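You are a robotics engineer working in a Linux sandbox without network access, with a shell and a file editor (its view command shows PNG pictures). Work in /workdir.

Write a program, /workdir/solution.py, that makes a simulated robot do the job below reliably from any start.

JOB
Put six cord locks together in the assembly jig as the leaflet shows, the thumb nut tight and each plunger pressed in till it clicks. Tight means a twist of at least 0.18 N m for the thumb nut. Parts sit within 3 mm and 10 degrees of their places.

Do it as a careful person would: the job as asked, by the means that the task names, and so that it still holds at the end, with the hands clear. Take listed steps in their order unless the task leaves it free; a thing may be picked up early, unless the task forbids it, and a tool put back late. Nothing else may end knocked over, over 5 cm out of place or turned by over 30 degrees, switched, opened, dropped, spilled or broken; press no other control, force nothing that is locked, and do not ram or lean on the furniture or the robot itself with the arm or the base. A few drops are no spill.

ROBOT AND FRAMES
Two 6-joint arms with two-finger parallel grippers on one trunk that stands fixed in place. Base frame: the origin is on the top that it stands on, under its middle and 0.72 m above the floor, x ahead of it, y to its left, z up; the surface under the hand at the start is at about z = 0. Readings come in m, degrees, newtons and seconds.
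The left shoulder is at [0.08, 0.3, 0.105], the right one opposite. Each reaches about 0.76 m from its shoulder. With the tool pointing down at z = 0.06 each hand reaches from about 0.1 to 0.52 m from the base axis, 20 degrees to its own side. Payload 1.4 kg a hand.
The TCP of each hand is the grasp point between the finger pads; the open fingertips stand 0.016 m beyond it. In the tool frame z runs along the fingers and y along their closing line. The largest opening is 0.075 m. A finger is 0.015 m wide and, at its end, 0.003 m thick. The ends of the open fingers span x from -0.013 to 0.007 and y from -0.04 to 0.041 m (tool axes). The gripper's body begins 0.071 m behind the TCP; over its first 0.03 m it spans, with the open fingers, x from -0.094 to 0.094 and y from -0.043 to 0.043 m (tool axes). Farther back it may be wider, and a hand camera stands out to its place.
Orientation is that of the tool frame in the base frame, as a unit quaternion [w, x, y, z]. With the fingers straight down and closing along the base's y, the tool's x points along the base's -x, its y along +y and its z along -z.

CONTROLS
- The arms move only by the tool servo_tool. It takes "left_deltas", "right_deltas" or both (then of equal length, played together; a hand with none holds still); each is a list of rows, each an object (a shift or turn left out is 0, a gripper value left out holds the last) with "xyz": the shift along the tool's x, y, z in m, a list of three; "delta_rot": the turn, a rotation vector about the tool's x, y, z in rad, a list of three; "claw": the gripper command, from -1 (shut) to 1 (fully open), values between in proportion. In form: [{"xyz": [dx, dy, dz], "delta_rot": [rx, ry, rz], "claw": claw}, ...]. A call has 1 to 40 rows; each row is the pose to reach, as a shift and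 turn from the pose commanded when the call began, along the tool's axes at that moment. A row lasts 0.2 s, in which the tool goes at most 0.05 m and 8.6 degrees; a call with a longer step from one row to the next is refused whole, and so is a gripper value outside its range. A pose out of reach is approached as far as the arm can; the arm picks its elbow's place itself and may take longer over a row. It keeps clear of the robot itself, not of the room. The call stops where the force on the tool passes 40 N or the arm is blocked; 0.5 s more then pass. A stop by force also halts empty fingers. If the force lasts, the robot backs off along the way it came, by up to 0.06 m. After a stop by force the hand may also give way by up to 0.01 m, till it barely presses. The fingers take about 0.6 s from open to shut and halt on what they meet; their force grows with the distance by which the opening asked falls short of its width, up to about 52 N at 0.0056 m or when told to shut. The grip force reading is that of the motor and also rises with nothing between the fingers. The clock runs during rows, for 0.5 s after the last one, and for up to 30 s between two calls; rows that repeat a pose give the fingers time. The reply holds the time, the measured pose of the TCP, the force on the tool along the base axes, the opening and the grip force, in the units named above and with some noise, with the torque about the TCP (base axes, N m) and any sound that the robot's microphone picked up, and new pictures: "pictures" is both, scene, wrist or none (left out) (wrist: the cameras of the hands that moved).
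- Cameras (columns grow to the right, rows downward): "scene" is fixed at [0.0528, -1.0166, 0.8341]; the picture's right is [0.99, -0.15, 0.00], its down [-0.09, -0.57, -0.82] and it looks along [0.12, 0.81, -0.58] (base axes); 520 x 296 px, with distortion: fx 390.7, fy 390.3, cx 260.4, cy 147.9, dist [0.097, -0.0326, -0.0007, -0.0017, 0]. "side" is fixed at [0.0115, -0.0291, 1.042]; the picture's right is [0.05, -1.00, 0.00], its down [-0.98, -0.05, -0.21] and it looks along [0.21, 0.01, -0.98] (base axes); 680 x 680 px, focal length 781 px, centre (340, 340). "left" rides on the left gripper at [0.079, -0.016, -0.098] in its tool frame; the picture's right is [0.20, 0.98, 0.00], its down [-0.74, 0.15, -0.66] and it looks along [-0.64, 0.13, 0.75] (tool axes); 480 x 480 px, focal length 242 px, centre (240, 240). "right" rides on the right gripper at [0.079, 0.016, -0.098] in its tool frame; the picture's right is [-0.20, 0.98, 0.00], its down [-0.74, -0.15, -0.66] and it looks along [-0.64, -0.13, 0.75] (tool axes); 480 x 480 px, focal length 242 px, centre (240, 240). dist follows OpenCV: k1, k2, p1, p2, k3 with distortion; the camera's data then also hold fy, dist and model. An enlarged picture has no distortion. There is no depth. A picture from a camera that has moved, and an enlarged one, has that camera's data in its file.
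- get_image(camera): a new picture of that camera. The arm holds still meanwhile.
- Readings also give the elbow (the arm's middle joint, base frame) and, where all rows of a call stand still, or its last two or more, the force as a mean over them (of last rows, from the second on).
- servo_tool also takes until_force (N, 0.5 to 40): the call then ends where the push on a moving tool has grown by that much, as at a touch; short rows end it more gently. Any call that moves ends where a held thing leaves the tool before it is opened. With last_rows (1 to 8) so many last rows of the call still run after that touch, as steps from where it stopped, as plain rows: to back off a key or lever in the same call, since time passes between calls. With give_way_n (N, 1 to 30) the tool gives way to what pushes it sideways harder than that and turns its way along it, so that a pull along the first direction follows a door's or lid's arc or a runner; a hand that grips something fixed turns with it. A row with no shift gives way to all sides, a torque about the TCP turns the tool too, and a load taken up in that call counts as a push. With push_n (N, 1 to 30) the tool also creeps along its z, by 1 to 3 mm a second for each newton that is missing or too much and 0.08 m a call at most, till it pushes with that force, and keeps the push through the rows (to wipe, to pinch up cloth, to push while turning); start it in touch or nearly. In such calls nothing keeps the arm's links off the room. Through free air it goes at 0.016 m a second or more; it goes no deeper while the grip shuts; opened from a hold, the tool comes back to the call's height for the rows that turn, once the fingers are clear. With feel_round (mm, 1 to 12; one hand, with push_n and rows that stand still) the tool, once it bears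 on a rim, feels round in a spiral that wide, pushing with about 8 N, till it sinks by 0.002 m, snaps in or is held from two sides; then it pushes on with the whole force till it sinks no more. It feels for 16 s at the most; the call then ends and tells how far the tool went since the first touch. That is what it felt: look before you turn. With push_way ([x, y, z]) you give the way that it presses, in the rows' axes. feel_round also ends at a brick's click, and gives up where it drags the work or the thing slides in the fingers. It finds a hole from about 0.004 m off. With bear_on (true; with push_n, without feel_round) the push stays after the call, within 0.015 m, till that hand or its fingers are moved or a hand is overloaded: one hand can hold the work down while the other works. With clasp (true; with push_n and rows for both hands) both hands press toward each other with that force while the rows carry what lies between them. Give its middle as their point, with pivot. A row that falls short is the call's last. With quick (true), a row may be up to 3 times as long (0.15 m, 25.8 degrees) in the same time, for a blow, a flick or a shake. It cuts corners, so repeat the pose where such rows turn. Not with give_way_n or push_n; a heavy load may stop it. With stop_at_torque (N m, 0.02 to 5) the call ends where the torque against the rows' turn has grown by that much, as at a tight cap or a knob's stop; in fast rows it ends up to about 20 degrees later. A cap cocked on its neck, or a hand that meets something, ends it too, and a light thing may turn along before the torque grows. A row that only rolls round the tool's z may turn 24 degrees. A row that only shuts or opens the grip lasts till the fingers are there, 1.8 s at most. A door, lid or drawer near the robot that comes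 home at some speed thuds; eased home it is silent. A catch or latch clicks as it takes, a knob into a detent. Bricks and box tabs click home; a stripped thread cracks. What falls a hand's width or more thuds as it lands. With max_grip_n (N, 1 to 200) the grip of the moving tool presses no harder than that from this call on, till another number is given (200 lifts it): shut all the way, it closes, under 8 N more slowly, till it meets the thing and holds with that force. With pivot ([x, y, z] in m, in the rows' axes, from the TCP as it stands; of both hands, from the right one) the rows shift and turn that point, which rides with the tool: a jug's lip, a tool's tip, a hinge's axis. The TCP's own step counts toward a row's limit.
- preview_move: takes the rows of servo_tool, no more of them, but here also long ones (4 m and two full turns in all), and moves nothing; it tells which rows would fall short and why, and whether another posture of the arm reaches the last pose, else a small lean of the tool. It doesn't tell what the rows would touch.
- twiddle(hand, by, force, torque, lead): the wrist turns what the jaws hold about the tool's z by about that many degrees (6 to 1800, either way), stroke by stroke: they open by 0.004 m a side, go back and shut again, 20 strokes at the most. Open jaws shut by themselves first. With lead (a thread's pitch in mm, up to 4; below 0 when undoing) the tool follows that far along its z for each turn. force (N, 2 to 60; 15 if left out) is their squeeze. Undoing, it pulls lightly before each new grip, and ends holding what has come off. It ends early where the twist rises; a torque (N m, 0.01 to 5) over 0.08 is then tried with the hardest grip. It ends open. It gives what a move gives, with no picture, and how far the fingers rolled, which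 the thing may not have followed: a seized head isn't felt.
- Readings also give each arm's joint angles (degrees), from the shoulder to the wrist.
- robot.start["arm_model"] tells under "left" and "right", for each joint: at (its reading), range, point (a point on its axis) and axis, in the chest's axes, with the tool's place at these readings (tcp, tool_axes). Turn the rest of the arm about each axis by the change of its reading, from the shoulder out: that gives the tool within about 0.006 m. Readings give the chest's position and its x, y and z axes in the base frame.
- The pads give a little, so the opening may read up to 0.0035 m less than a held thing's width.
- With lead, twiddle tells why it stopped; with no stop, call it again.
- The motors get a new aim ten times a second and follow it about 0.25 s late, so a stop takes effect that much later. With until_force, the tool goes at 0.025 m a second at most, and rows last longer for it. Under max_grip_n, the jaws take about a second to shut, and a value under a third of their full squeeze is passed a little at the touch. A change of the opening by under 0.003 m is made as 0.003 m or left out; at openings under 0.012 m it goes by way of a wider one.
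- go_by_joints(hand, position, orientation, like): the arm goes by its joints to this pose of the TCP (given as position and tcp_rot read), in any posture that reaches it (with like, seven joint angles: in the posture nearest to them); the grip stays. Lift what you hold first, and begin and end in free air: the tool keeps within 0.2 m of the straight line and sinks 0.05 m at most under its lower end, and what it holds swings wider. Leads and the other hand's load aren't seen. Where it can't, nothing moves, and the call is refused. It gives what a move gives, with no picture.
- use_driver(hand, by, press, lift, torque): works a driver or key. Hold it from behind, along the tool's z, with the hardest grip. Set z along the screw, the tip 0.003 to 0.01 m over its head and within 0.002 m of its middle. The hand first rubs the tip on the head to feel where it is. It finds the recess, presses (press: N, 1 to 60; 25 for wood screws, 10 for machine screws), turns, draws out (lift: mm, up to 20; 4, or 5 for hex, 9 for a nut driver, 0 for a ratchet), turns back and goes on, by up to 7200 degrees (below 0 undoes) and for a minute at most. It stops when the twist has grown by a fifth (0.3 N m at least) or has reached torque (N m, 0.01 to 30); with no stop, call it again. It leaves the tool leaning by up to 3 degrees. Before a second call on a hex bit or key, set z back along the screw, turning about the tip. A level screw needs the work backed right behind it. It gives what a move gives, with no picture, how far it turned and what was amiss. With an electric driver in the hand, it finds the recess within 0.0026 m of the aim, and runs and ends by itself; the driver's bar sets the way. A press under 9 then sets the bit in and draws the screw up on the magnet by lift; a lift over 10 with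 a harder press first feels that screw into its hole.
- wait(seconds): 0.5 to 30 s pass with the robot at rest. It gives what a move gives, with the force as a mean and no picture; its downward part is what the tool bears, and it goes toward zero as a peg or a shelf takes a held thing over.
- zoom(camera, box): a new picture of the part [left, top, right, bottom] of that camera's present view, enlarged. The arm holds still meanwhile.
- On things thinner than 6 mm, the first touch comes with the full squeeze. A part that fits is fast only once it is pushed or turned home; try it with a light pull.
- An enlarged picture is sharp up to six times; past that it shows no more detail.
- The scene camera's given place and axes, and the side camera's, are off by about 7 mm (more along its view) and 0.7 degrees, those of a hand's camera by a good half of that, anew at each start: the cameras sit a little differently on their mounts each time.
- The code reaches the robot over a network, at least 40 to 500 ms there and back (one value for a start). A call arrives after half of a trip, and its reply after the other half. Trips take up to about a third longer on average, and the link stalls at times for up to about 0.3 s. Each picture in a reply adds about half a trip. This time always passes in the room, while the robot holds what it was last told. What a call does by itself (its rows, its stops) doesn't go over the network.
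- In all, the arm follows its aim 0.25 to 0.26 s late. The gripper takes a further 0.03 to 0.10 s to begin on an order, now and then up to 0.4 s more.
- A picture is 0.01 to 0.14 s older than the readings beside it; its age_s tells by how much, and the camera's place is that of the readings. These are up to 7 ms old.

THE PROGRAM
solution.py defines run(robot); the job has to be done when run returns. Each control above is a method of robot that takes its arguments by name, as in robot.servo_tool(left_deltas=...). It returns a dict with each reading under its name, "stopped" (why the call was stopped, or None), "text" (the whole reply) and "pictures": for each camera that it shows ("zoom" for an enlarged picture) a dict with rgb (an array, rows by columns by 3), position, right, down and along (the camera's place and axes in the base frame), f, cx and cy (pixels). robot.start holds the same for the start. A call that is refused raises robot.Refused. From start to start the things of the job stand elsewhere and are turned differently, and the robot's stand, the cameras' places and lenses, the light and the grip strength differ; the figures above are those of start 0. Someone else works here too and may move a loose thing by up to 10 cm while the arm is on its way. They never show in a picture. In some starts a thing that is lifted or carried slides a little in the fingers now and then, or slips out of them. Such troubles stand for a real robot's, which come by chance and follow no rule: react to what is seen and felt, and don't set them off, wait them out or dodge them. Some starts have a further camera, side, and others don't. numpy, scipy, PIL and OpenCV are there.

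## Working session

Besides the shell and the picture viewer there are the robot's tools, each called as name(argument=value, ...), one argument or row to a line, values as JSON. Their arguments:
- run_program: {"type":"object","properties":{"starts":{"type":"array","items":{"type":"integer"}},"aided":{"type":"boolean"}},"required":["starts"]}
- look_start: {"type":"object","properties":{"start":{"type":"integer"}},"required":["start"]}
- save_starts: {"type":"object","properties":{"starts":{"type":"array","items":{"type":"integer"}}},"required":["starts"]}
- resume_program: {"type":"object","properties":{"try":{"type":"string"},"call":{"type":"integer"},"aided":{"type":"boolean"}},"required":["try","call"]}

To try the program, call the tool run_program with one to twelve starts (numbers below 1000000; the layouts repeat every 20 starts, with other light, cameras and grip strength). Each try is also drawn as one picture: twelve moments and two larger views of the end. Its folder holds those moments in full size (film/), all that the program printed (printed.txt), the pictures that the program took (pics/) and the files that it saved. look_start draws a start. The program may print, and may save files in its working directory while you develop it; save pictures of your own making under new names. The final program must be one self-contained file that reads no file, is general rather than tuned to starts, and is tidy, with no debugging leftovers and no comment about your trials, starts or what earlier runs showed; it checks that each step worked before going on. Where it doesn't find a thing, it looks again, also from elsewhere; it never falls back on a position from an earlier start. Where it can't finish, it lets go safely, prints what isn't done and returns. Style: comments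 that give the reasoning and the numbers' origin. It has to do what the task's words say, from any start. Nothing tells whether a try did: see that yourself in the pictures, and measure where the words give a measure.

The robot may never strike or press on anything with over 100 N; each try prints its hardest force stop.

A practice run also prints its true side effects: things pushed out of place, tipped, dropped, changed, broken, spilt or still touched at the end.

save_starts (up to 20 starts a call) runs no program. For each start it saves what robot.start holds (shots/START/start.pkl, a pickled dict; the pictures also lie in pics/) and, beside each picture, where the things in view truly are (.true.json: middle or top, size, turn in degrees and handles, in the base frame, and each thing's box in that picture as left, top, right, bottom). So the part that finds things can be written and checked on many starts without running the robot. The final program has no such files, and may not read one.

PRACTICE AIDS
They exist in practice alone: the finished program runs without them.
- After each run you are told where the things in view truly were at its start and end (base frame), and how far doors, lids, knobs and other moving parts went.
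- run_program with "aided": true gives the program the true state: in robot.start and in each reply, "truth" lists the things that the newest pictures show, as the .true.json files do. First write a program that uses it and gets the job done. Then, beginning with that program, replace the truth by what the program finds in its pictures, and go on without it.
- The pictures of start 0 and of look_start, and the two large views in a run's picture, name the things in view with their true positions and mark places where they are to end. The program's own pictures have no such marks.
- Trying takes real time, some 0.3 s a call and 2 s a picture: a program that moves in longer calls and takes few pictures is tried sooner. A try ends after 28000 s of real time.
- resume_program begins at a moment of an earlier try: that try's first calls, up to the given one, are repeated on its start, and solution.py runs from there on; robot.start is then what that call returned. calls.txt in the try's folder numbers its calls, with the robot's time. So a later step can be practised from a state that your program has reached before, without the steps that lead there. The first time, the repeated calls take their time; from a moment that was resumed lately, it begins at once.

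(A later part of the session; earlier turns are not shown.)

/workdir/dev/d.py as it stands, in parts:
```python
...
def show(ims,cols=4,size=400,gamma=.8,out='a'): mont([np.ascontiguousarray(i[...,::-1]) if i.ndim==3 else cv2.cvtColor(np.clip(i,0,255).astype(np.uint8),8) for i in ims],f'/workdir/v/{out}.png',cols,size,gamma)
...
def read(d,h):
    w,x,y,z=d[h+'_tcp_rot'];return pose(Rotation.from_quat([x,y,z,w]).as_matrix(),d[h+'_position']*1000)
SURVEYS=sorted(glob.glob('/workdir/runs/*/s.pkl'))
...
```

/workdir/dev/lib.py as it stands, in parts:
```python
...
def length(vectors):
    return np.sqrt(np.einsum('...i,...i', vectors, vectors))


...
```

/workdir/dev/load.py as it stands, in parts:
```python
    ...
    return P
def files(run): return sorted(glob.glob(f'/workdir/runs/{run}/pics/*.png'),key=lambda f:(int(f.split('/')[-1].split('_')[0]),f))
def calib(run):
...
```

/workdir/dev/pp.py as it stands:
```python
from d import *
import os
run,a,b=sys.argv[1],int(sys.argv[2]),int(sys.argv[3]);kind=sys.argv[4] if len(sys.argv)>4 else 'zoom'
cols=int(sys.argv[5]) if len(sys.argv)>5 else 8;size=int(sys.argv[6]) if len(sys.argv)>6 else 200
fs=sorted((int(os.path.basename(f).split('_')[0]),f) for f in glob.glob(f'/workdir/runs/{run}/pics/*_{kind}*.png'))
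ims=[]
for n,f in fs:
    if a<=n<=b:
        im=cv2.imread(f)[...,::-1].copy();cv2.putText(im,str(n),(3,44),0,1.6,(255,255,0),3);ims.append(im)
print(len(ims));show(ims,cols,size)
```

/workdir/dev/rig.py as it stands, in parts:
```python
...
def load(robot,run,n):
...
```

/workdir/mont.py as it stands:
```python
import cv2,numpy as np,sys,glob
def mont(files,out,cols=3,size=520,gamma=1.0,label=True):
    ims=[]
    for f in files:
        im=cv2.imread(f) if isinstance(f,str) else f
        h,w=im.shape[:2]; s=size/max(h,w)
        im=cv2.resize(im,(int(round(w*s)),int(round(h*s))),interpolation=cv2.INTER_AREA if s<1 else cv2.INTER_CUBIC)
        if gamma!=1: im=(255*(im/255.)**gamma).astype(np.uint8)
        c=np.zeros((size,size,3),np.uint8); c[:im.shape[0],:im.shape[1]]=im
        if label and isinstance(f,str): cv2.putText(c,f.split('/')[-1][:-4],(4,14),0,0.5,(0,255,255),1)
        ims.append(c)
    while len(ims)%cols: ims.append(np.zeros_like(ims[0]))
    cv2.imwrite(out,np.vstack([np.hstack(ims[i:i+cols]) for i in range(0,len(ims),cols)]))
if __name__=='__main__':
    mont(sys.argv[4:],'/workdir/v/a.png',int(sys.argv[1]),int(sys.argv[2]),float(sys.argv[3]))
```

View /workdir/v/a.png

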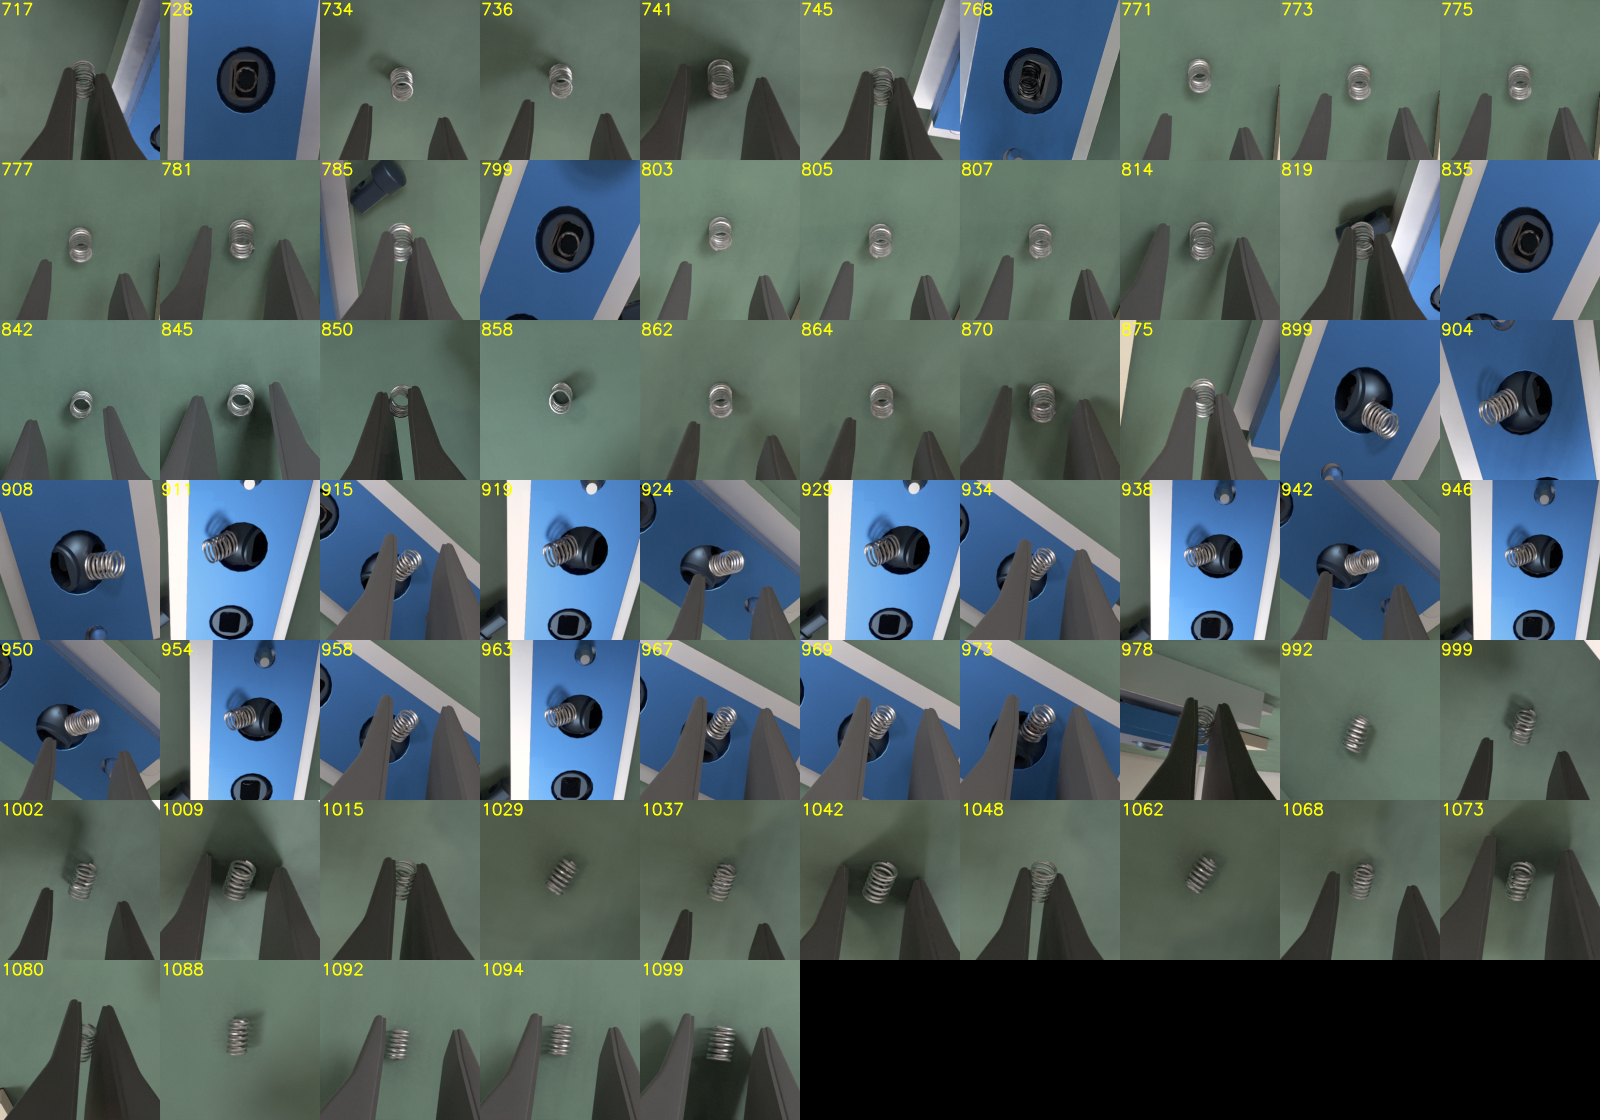

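```bash
cd /workdir/dev && ls ../runs/048_start30106/pics/*.png | sed 's/.*\///' | sort -n | awk -F_ '$1>=870 && $1<=905 || $1>1095' | tr '\n' ' '; cat > t54.py <<'E'
from d import *
import os,json
run='048_start30106'
fs=sorted((int(os.path.basename(f).split('_')[0]),f) for f in glob.glob(f'/workdir/runs/{run}/pics/*.png'))
ims=[]
for n,f in fs:
    if 875<n<899 or n>1099:
        im=cv2.imread(f)[...,::-1].copy()
        if 'zoom' not in f: im=cv2.resize(im[190:290,190:290],(480,480),interpolation=2)
        cv2.putText(im,str(n),(3,44),0,1.6,(255,255,0),3);ims.append(im)
show(ims[:60],10,160)
E
python3 t54.py
```

```text
870_zoom.png 875_zoom.png 879_left.png 881_left.png 883_left.png 886_left.png 888_left.png 890_left.png 892_left.png 898_left.png 899_zoom.png 903_left.png 904_zoom.png 1099_zoom.png 1104_zoom.png 1113_zoom.png 1116_zoom.png 1120_zoom.png 1124_zoom.png 1128_left.png 1132_zoom.png 1136_left.png 1140_zoom.png 1144_left.png 
```

View /workdir/v/a.png

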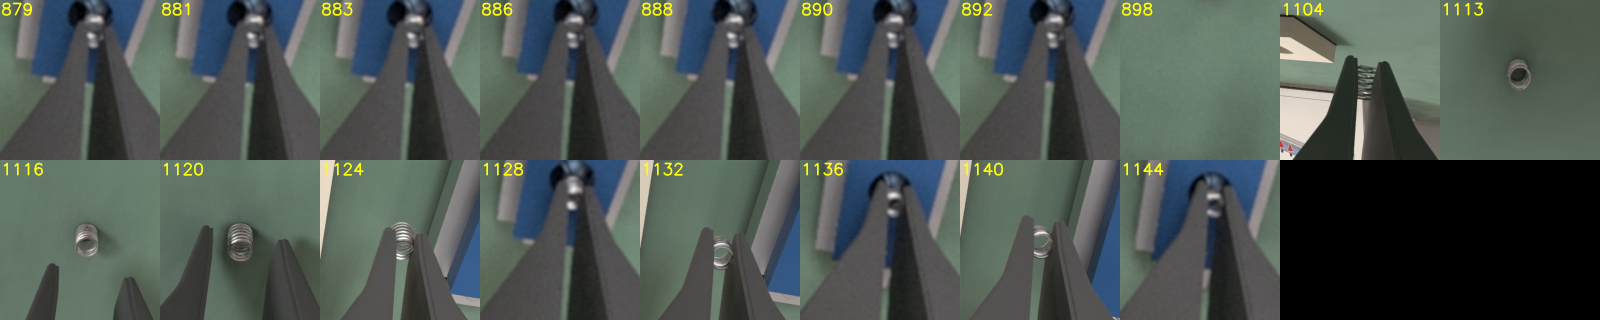

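```bash
cd /workdir/dev && cat > pt.py <<'E'
"""pt.py RUN x y z from to [mm]: crops of all pictures showing a point"""
from d import *
import os,json
run=sys.argv[1];P=np.array(sys.argv[2:5],float)/1000;a,b=int(sys.argv[5]),int(sys.argv[6]);mm=float(sys.argv[7]) if len(sys.argv)>7 else 50
fs=sorted((int(os.path.basename(f).split('_')[0]),f) for f in glob.glob(f'/workdir/runs/{run}/pics/*.png'))
ims=[]
for n,f in fs:
    if a<=n<=b:
        c=json.load(open(f[:-3]+'json'));d=P-c['position'];z=d@c['along']
        if z<.03 or length(d)>.3: continue
        u,v=c['f']*(d@c['right'])/z+c['cx'],c['f']*(d@c['down'])/z+c['cy']
        if not(0<u<480 and 0<v<480): continue
        s=int(c['f']*mm/1000/z)
        im=cv2.resize(cv2.getRectSubPix(cv2.imread(f)[...,::-1].copy(),(s,s),(u,v)),(480,480),interpolation=2)
        cv2.putText(im,str(n),(3,44),0,1.6,(255,255,0),3);ims.append(im)
k=max(1,-(-len(ims)//40));print(len(ims));show(ims[::k],10,160)
E
python3 pt.py 048_start30106 268 227 28 380 700 70
```

```text
10
```

View /workdir/v/a.png

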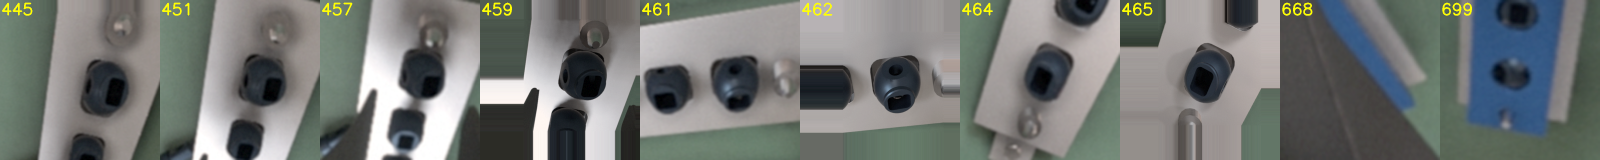

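```bash
cd /workdir/dev && sed -i 's/show(ims\[::k\],10,160)/show(ims[::k],*((10,160) if len(ims)>12 else (4,360)))/' pt.py && python3 pt.py 048_start30106 268 227 22 200 444 50; cp ../v/a.png ../v/b.png;  python3 pp.py 048_start30106 446 475 zoom 4 400
```

```text
22
8
```

View /workdir/v/b.png

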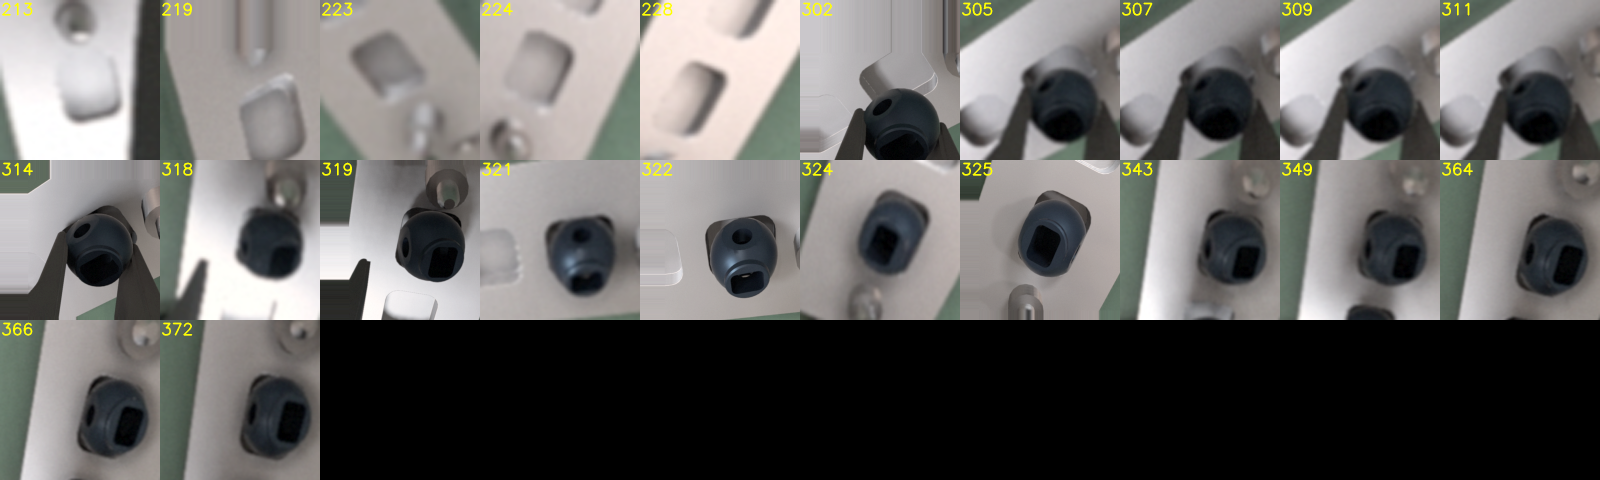

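View /workdir/v/a.png

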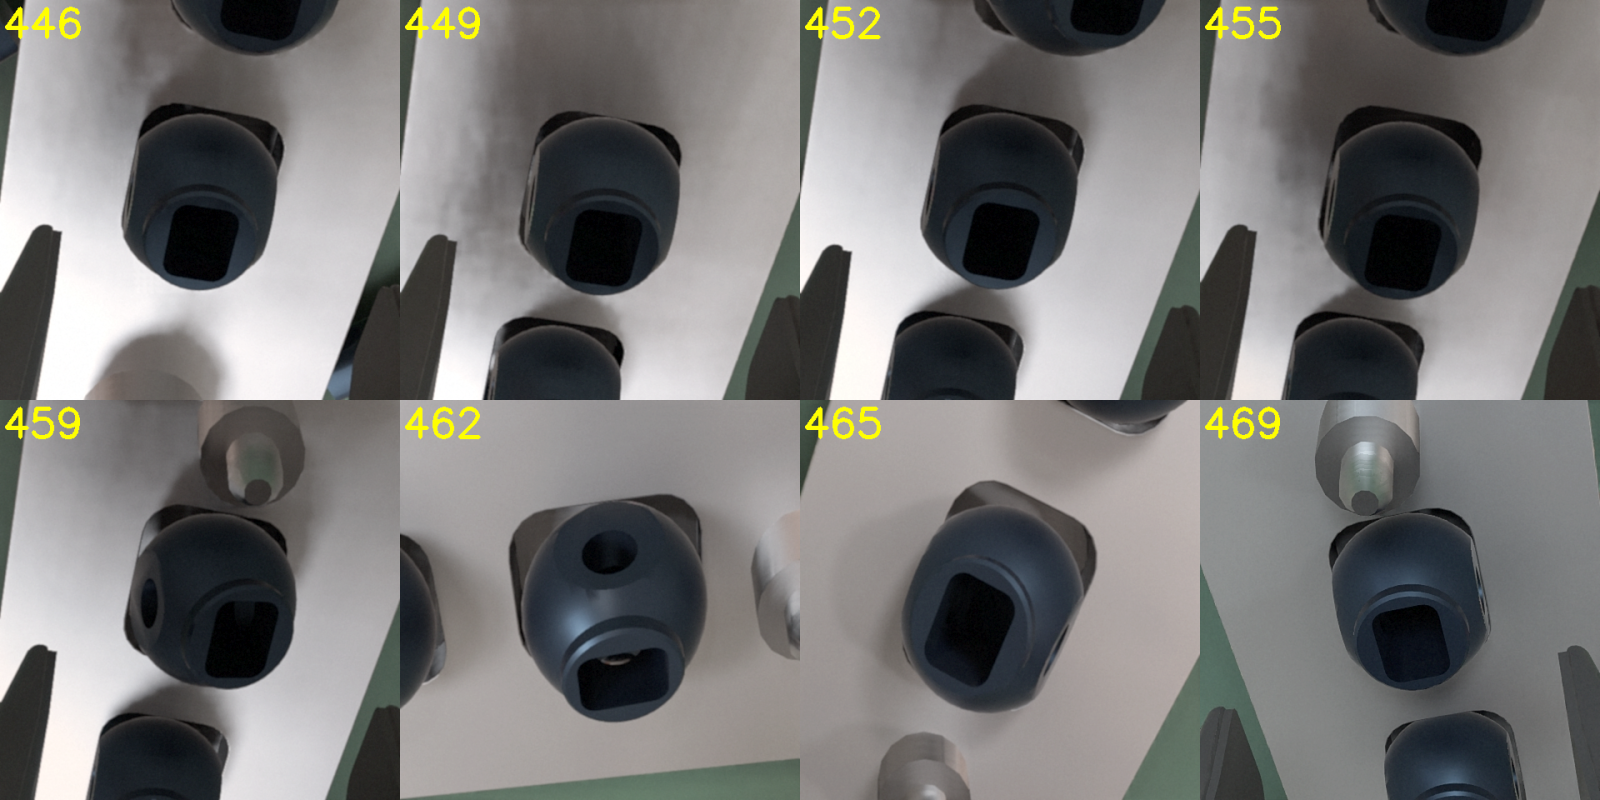

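```bash
cd /workdir/dev && cat > t55.py <<'E'
from d import *
import re
rows=[]
for f in sorted(glob.glob('/workdir/runs/0[34]*/log.txt')):
    if int(f.split('/')[-2][:3])<35: continue
    for l in open(f):
        if ' measure ' in l:
            x=[float(s) for s in re.findall(r'-?\d+\.?\d*(?:e[-+]\d+)?',l)]
            if len(x)==8 and max(map(abs,x[5:]))>.02: rows.append((f.split('/')[-2],x))
A=np.array([x for _,x in rows]);t=length(A[:,5:]);o=length(A[:,2:5])
print(len(A),np.percentile(t,[50,90,97,99]),np.percentile(o,[50,90,97,99]),np.percentile(A[:,1],[1,3,10,50]))
for (r,x),a,b in zip(rows,t,o):
    if a>4.5 or b>2.3 or x[1]<.55: print(r,x)
E
python3 t55.py
```

```text
567 [ 1.58  4.1   8.91 15.84] [0.76 1.64 2.01 5.26] [0.1  0.49 0.76 0.87]
035_start209 [292.0, 0.49, -0.49, -0.24, 1.28, 8.55, 0.44, -2.44]
035_start210 [174.0, 0.82, -0.13, -0.03, -0.04, -0.2, 2.42, -4.26]
035_start210 [282.0, 0.76, -0.12, -0.04, 0.03, -0.68, 2.07, -4.35]
036_start217 [305.0, 0.7, 0.28, 0.1, -0.29, -1.16, 1.07, -5.76]
042_start220 [363.0, 0.77, -0.0, 0.11, -0.69, -0.27, 2.06, -6.51]
042_start220 [457.0, 0.78, -0.06, 0.09, -0.68, -0.26, 2.13, -6.51]
042_start221 [400.0, 0.71, -0.02, -0.12, 0.69, -1.43, 1.41, -4.51]
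042_start225 [200.0, 0.85, -0.02, 0.04, -0.26, -0.35, 1.12, -4.89]
042_start228 [235.0, 0.12, 3.08, -2.04, -7.58, 0.55, 4.59, -0.02]
042_start228 [239.0, 0.06, 0.59, 1.2, 4.86, -2.14, 8.88, -2.28]
042_start228 [244.0, 0.14, 2.17, 1.33, -6.38, -4.01, 6.4, 8.8]
042_start228 [262.0, 0.17, 2.09, -1.59, -6.85, 13.07, 14.88, 2.75]
042_start228 [266.0, 0.05, -0.0, 1.99, 1.41, 4.95, -0.68, 2.76]
042_start228 [271.0, 0.07, 1.35, 1.43, -2.14, -6.35, -22.95, 22.79]
042_start228 [320.0, 0.03, 1.82, -0.11, 2.34, -18.61, 9.58, -17.92]
042_start228 [324.0, 0.05, 0.57, 1.79, 5.36, -4.24, 4.48, -0.59]
042_start228 [329.0, 0.01, 1.03, 1.33, -1.14, -3.9, -13.36, 21.11]
042_start232 [182.0, 0.8, -0.14, 0.05, -0.53, -0.36, 1.91, -5.15]
042_start232 [301.0, 0.79, -0.22, 0.01, -0.35, -0.66, 1.02, -4.42]
044_start229 [305.0, 0.76, 0.31, 0.08, -0.21, -0.2, 1.46, -4.96]
044_start229 [372.0, 0.77, 0.3, 0.06, -0.1, -0.34, 1.38, -4.73]
044_start230 [178.0, 0.61, 1.3, 0.46, 0.09, 10.21, 10.3, 2.23]
044_start230 [182.0, 0.75, 0.27, 1.13, 2.05, 8.99, 15.35, -3.33]
044_start230 [187.0, 0.35, -0.11, 0.47, -1.07, 1.52, 3.08, 1.23]
044_start230 [378.0, 0.37, -0.39, -0.42, 2.16, 3.19, -2.92, -3.8]
044_start230 [382.0, 0.75, 0.12, -0.86, 1.03, -10.34, -5.38, -1.46]
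044_start230 [387.0, 0.57, 0.23, -0.72, 1.28, -10.48, -5.51, -0.08]
044_start233 [226.0, 0.19, 0.26, 1.14, -6.21, -7.8, 1.28, -5.7]
044_start233 [230.0, 0.13, 0.27, 0.14, 1.74, -12.09, 4.44, -4.46]
044_start233 [234.0, 0.17, -0.45, -0.72, 1.73, 3.13, -10.5, -1.96]
044_start233 [298.0, 0.2, 0.03, 1.01, -6.08, -11.33, 4.3, -5.82]
044_start233 [302.0, 0.12, -0.35, 0.56, -1.89, -3.15, 8.8, -2.46]
044_start233 [307.0, 0.15, -0.2, 1.83, -4.06, -12.86, 26.21, 2.39]
044_start238 [169.0, 0.84, -0.21, -0.02, -0.09, -0.43, 0.96, -4.75]
047_start226 [270.0, 0.85, -0.15, 0.03, -0.36, -0.28, 1.13, -4.76]
047_start226 [285.0, 0.87, -0.09, 0.01, -0.19, -0.24, 1.31, -4.65]
047_start241 [241.0, 0.68, 0.1, 0.13, -0.68, -1.04, 2.17, -7.0]
047_start241 [311.0, 0.56, 0.12, 0.13, -0.79, -6.28, 1.93, -8.01]
047_start244 [317.0, 0.79, -0.16, 0.16, -1.18, -0.22, 1.27, -5.77]
047_start244 [381.0, 0.74, 0.2, 0.14, -0.67, -0.29, 1.82, -7.52]
047_start244 [423.0, 0.69, 0.33, 0.2, -0.76, -0.21, 1.4, -6.28]
047_start245 [155.0, 0.78, 0.32, 0.13, -0.44, -0.61, 0.75, -4.69]
047_start245 [385.0, 0.7, 0.19, 0.1, -0.39, -0.42, 1.76, -7.1]
047_start249 [276.0, 0.81, 0.01, -0.03, 0.18, -0.49, 1.34, -5.33]
047_start249 [311.0, 0.77, -0.02, -0.01, 0.06, -0.38, 1.75, -5.48]
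```

```bash
cd /workdir && grep -A2 " feel" runs/0[34]*/log.txt | cut -c1-330 | tail -30; cat runs/04*/replies.txt | cut -d'|' -f3- | tr '|' '\n' | grep -v -E "^ *(clock|left_|right_|chest|left joints|right joints)" | sed 's/[-0-9.]\+/N/g' | cut -c1-170 | sort | uniq -c | sort -rn | head -24; tail -22 runs/048_start63471/calls.txt | tr '\n' ';'
```

```text
runs/031_start202/log.txt:515 feel : [[1.0, 0.0, 0.0001], [0.0, 1.0, 0.0], [-0.0001, 0.0, 1.0]]|stops so far: 10, the hardest at 46 N
runs/031_start202/log.txt-516 hold 24.50 0.29 [-0.18  0.02 -0.06] [0.94 1.91 0.  ]
runs/031_start202/log.txt-525 inspect [132.55 -99.97  10.29] 0.00 ('thumb nut', array([134.81, -96.35,   8.  ]), np.float64(0.0))
--
runs/044_start224/log.txt:979 feel : [[1.0, 0.0, 0.0001], [0.0, 1.0, 0.0001], [-0.0001, -0.0001, 1.0]]
runs/044_start224/log.txt-979 at [0.38 2.29 0.24] 0.00
runs/044_start224/log.txt-980 lag [1.06 0.68 6.06]
   8248  N times; it has an f, cx and cy of its own
   3315  taken
   2692  every row is in reach
    180  heard: snap
     18  stopped in row N (right hand): the torque grew by the amount asked; the commanded pose is now the measured one
     15  left hand would fall short: row N (row N: the arm would meet the robot's body; short by N m and N degrees; no clear posture reaches the last pose from here; it does with
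     14  right hand would fall short: row N (row N: the arm would meet the robot's body; short by N m and N degrees; no clear posture reaches the last pose from here; it does wit
     12  stopped in row N (left hand): the torque grew by the amount asked; the commanded pose is now the measured one
      8  stopped in row N (right hand): the held thing left the tool; the commanded pose is now the measured one
      7  left hand would fall short: row N, N (row N: the arm would meet the robot's body; short by N m and N degrees; no clear posture reaches the last pose from here; it does w
      6  left hand would fall short: row N, N, N, N (row N: the arm would meet the other arm; short by N m and N degrees; no clear posture reaches the last pose from here)
      5  stopped in row N (left hand): the held thing left the tool; the commanded pose is now the measured one
      5  left hand out of reach, approached as far as the arm can: row N (row N: the arm would meet the other arm; short by N m and N degrees) 
      4  left hand would fall short: row N, N (row N: the arm would meet the other arm; short by N m and N degrees; no clear posture reaches the last pose from here)
      3  right hand would fall short: row N, N, N, N (row N: the arm would meet the robot's body; short by N m and N degrees; no clear posture reaches the last pose from here; it
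      3  left hand would fall short: row N, N, N, N, N (row N: the arm would meet the other arm; short by N m and N degrees; no clear posture reaches the last pose from here)
      3  left hand would fall short: row N, N, N, N (row N: the arm would meet the robot's body; short by N m and N degrees; no clear posture reaches the last pose from here)
      3  left hand would fall short: row N, N, N (row N: the arm would meet the other arm; short by N m and N degrees; no clear posture reaches the last pose from here)
      2  right hand would fall short: row N, N, N, N (row N: the arm would meet the robot's body; short by N m and N degrees; another posture of the arm reaches the last pose)
      2  right hand would fall short: row N, N (row N: the arm would meet the robot's body; short by N m and N degrees; no clear posture reaches the last pose from here; it does 
      2  left hand would fall short: row N, N, N, N (row N: the arm would meet the robot's body; short by N m and N degrees; no clear posture reaches the last pose from here; it 
      2  left hand would fall short: row N, N, N, N (row N: the arm would meet the robot's body; short by N m and N degrees; another posture of the arm reaches the last pose)
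      2  left hand would fall short: row N, N, N (row N: the arm would meet the other arm; short by N m and N degrees; no clear posture reaches the last pose from here; it does w
      2  left hand would fall short: row N (row N: the arm would meet the other arm; short by N m and N degrees; no clear posture reaches the last pose from here; it does with th
726 1021.9 s servo_tool;727 1025.1 s servo_tool;728 1028.0 s servo_tool;729 1028.1 s zoom;730 1029.0 s servo_tool;731 1029.0 s zoom;732 1029.8 s servo_tool;733 1029.9 s zoom;734 1030.8 s servo_tool;735 1033.4 s servo_tool;736 1033.5 s zoom;737 1038.8 s servo_tool;738 1041.6 s servo_tool;739 1042.8 s servo_tool;740 1045.9 s servo_tool;741 1048.9 s servo_tool;742 1049.0 s zoom;743 1049.8 s servo_tool;744 1050.6 s servo_tool;745 1051.5 s servo_tool;746 1052.7 s servo_tool;747 1054.0 s servo_tool;
```

View /workdir/runs/048_start63471/film.png

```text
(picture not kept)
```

```bash
cd /workdir && wc -l src/* && cat src/d_arm.py
```

```text
    19 src/a_head.py
   125 src/b_geometry.py
    55 src/c_body.py
   215 src/d_arm.py
   114 src/e_view.py
   241 src/f_calib.py
   121 src/g_shapes.py
   249 src/h_parts.py
   220 src/i_scene.py
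   276 src/j_plan.py
   196 src/k_bench.py
   221 src/l_hands.py
   341 src/m_job.py
  2393 total
# ---------------------------------------------------------------------------------------------
# One arm: where it truly is, how it moves, what its camera sees
# ---------------------------------------------------------------------------------------------

class Trouble(Exception):
    """A step did not work; the caller looks again and has another go."""

    def __init__(self, what, gravity=1):
        super().__init__(what)
        self.gravity = gravity      # how much patience it uses up


# What separates the true arm from its readings, as expected values and spreads. In order: the
# foot's tilt and shift, the joints' zeros, their sag per N m of the arm's own weight, the fingers'
# shift from the wrist, and the camera's tilt and shift on its mount.
FOOT, ZEROS, SAG, HAND, MOUNT = slice(0, 6), slice(6, 12), slice(12, 18), slice(18, 21), slice(21, 27)
USUAL_ERRORS = np.r_[np.zeros(12), np.array([0, .045, .04, .5, 1.2, 0]) * DEG, np.zeros(9)]
ERROR_SPREAD = np.r_[[DEG] * 3, [3] * 3, np.array([.5, .6, .6, 2.5, 2.5, 2.5]) * DEG,
                     np.array([.01, .035, .06, .35, .7, .01]) * DEG, [1.5] * 3, [DEG] * 3, 4, 4, 8]
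GIVE = np.array([.15, .15, .15, 2.8, 2.8, 2.8]) * DEG   # per N m, from the readings while pressing
YAW_PLAY = .14 * DEG    # the first joint's backlash either way, which no reading shows
# Rough masses (kg) and their places for links 2 to 6; the sag figures take up their scale.
LINK_MASSES = [(1.47, [20, 0, 237]), (.98, [140, 0, 420]), (.47, [300, 0, 375]),
               (.4, [265, 0, 350]), (.6, [265, 0, 270])]
PARKED = np.array([8, -20, 15, -15, 0, 0]) * DEG
FOCAL, PICTURE = 242.1, 480
CAMERA_PLACES = {'left': [78.6, -16.6, -97.7], 'right': [78.45, 15.95, -99.3]}    # as the pictures give them


def weight_torques(joints):
    links = link_poses(joints)
    torques, load, moment = np.zeros_like(joints), 0, 0
    for k in range(5, 0, -1):
        mass, place = LINK_MASSES[k - 1]
        load, moment = load + mass, moment + mass * carry(links[k], place)[..., 0, :]
        lever = moment - load * carry(links[k], JOINT_POINTS[k])[..., 0, :]
        axis = links[k][..., :3, :3] @ JOINT_AXES[k]
        torques[..., k] = 9.81e-3 * (axis[..., 1] * lever[..., 0] - axis[..., 0] * lever[..., 1])
    return torques


def give_under_push(joints):
    """How far each joint gives way for each newton that pushes the fingertips up. They lie 44 mm
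    off the soft wrist's axis, so a plain push down would swing them aside."""
    steps = np.eye(6) * 1e-3
    return GIVE * carry(forward(joints + steps) - forward(joints), TIP * Z)[:, 0, 2]


class Arm:
    def __init__(self, robot, hand):
        self.robot, self.hand, self.side = robot, hand, SIDE[hand]
        s = self.side
        self.mirror = np.array([s, 1, 1, 1, s, s])
        self.foot = shift([60, 300 * s, 0])
        axes = [[.2029 * s, -.7386, -.6429], [.9792, .153 * s, .1332 * s], [0, -.6566, .7543]]
        self.given_mount = pose(Rotation.from_matrix(axes).as_matrix(), CAMERA_PLACES[hand])
        self.errors = USUAL_ERRORS.copy()
        self.refused, self.bumps = [], []   # postures that the robot turned down, or was stopped in
        self.lag = np.zeros(3)              # what the short moves since the last long one fell short by
        self.heard_click = False
        self.mat = mat_tints(robot.start['pictures'][hand]['rgb'])
        self.note(robot.start)
        self.aim = self.read    # where the last command would bring a free hand, as read

    # -- true poses from readings, and back --

    def tool_at(self, joints, errors=None):
        errors = self.errors if errors is None else errors
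        true = joints + errors[ZEROS] + errors[SAG] * weight_torques(joints)
        return self.foot @ nudge(errors[FOOT]) @ forward(true) @ shift(errors[HAND])

    def joints_for(self, tools):
        foot, hand = self.foot @ nudge(self.errors[FOOT]), shift(self.errors[HAND])
        true = backward(inverse(foot) @ tools @ inverse(hand)) - self.errors[ZEROS]
        return true - self.errors[SAG] * weight_torques(true)

    def mount(self, errors=None):
        return self.given_mount @ nudge((self.errors if errors is None else errors)[MOUNT])

    @property
    def tool(self):
        return self.tool_at(self.joints)

    def note(self, reply):
        self.reply = reply
        w, x, y, z = reply[self.hand + '_tcp_rot']
        self.read = pose(Rotation.from_quat([x, y, z, w]).as_matrix(),
                         np.array(reply[self.hand + '_position']) * 1000)
        self.joints = backward(inverse(self.foot) @ self.read)
        self.gap = reply[self.hand + '_finger_gap'] * 1000
        self.force = reply[self.hand + '_contact_force'][2]     # upward, and about the upright
        self.twist = reply[self.hand + '_wrist_torque'][2]
        text = reply.get('text', '')
        self.stopped = reply.get('stopped') or 'out of reach' in text
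        self.heard_click |= bool(re.search('heard:.*(snap|click)', text))

    # -- moving --

    def rows(self, path):
        steps = inverse(self.aim) @ self.foot @ forward(path)
        spins = rotation_vector(steps)
        for before, spin in zip(spins, spins[1:]):
            if length(spin - before) > np.pi:       # past half a turn it goes on the same way round
                spin -= 2 * np.pi * unit(spin)
        return [{'xyz': (origin(step) / 1000).tolist(), 'delta_rot': spin.tolist()}
                for step, spin in zip(steps, spins)]

    def servo(self, rows, **options):
        try:
            self.note(self.robot.servo_tool(**{self.hand + '_deltas': rows}, **options))
        except self.robot.Refused as refusal:
            raise Trouble(f'a move was refused: {refusal}') from refusal

    def send(self, path, gap=None, **options):
        """Plays rows of joint angles. The aim follows the command, touching or not."""
        rows = self.rows(path)
        if gap is not None:
            rows[-1]['claw'] = 2 * gap / WIDEST - 1
        self.servo(rows, **options)
        self.aim = self.read if self.stopped else self.foot @ forward(path[-1])

    def allows(self, path):
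        """Near its own body the robot has the last word; what it turns down is remembered."""
        if body_room(self, path).min() > SURELY_CLEAR:
            return True
        path = path[::-(len(path) // 40 + 1)][::-1]
        answer = self.robot.preview_move(**{self.hand + '_deltas': self.rows(path)})['text']
        if short := re.search(r'fall short: row (\d+)', answer):
            self.refused.append(path[int(short[1]) - 1])
        return not short

    def allows_posture(self, joints):
        parked = PARKED * self.mirror
        way = np.vstack([np.linspace(self.joints, parked, 9)[1:], np.linspace(parked, joints, 25)[1:]])
        if body_room(self, joints[None])[0] > SURELY_CLEAR or self.allows(way):
            return True
        self.refused.append(joints)
        return False

    def check_slip(self):
        if 'left the tool' in self.reply['text']:
            raise Trouble(f'a part has slipped out of the {self.hand} hand')

    def follow(self, path, gap=None, **options):
        """Goes through free air. Calls are kept short, so that none turns by half a turn."""
        pieces = np.array_split(path, (len(path) + 19) // 20)
        self.lag = np.zeros(3)
        for piece in pieces:
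            came = np.vstack([self.joints, piece])
            self.send(piece, **(dict(options, gap=gap) if piece is pieces[-1] else {}))
            self.check_slip()
            if self.stopped or length(origin(self.aim) - origin(self.read)) > 12:
                self.bumps.append(self.joints)
                aimed = backward(inverse(self.foot) @ self.aim)
                self.send(came[abs(came - aimed).max(1).argmin()::-1])
                raise Trouble(f'the {self.hand} arm was held up', 3)
            self.aim = self.read

    def reach(self, tool, gap=None, step=12):
        """A short straight move. It goes by the difference from the reading, so that it also takes
        out what the soft joints have left undone. If that adds up, the hand is pressing on something."""
        change = inverse(self.tool) @ tool
        count = 1 + int(max(length(origin(change)) / step, length(rotation_vector(change)) / (6 * DEG)))
        path = self.joints_for(between(self.tool, tool, count))
        if joint_room(path).min() < -DEG or not self.allows(path):
            raise Trouble(f"the {self.hand} arm can't get there")
        self.send(path, gap)
        self.check_slip()
        self.lag += origin(self.aim) - origin(self.read)
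        self.aim = self.read
        note('lag', self.lag)
        if self.stopped or length(self.lag) > 6:
            if not self.stopped:
                self.aim = shift(self.lag) @ self.read
            self.lag = np.zeros(3)
            raise Trouble(f'something is in the way of the {self.hand} hand')

    def ease(self):
        """Stops pressing."""
        self.aim, self.lag = shift(self.lag) @ self.read, np.zeros(3)
        self.send(self.joints[None])

    def close_in(self, tool, attempt):
        """Each new aim scatters the hand by half a millimetre, so later corrections go part way."""
        self.reach(between(self.tool, tool, min(attempt + 1, 2))[0])

    def settle(self, tool, within):
        for attempt in range(5):
            if length(origin(self.tool) - origin(tool)) > within:
                self.close_in(tool, attempt)

    def set_fingers(self, gap, squeeze=200):
        self.servo([{'claw': 2 * gap / WIDEST - 1}], max_grip_n=squeeze)

    def view(self, box=None):
        """A new picture, or an enlarged part of one."""
        if box is None:
            return View(self, self.robot.get_image(camera=self.hand)['pictures'][self.hand])
        return View(self, self.robot.zoom(camera=self.hand, box=box)['pictures']['zoom'])

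    def close_up(self, point, across=0):
        """An enlarged picture (six times at most) that shows so many mm around a point."""
        x, y, z = carry(inverse(self.tool @ self.mount()), point)[0]
        size = int(np.clip(across * FOCAL * length(np.array([x, y, z])) / z ** 2, PICTURE / 6, PICTURE))
        left, top = np.clip(FOCAL * np.array([x, y]) / z + (PICTURE - size) / 2, 0, PICTURE - size)
        return self.view(box=[int(left), int(top), int(left) + size, int(top) + size])


def joint_steps(first, last):
    """Rows from one posture to another, eased at both ends and within 50 mm and 8.6 degrees."""
    tools = forward(np.linspace(first, last, 13))
    shifted = length(np.diff(origin(tools), axis=0)).max() / 45
    turned = length(rotation_vector(inverse(tools[:-1]) @ tools[1:])).max() / (7.8 * DEG)
    speeds = np.r_[.2, .5, np.ones(int(12 * max(shifted, turned))), .5, .2, .05]
    return first + np.cumsum(speeds)[:, None] / speeds.sum() * (last - first)
```

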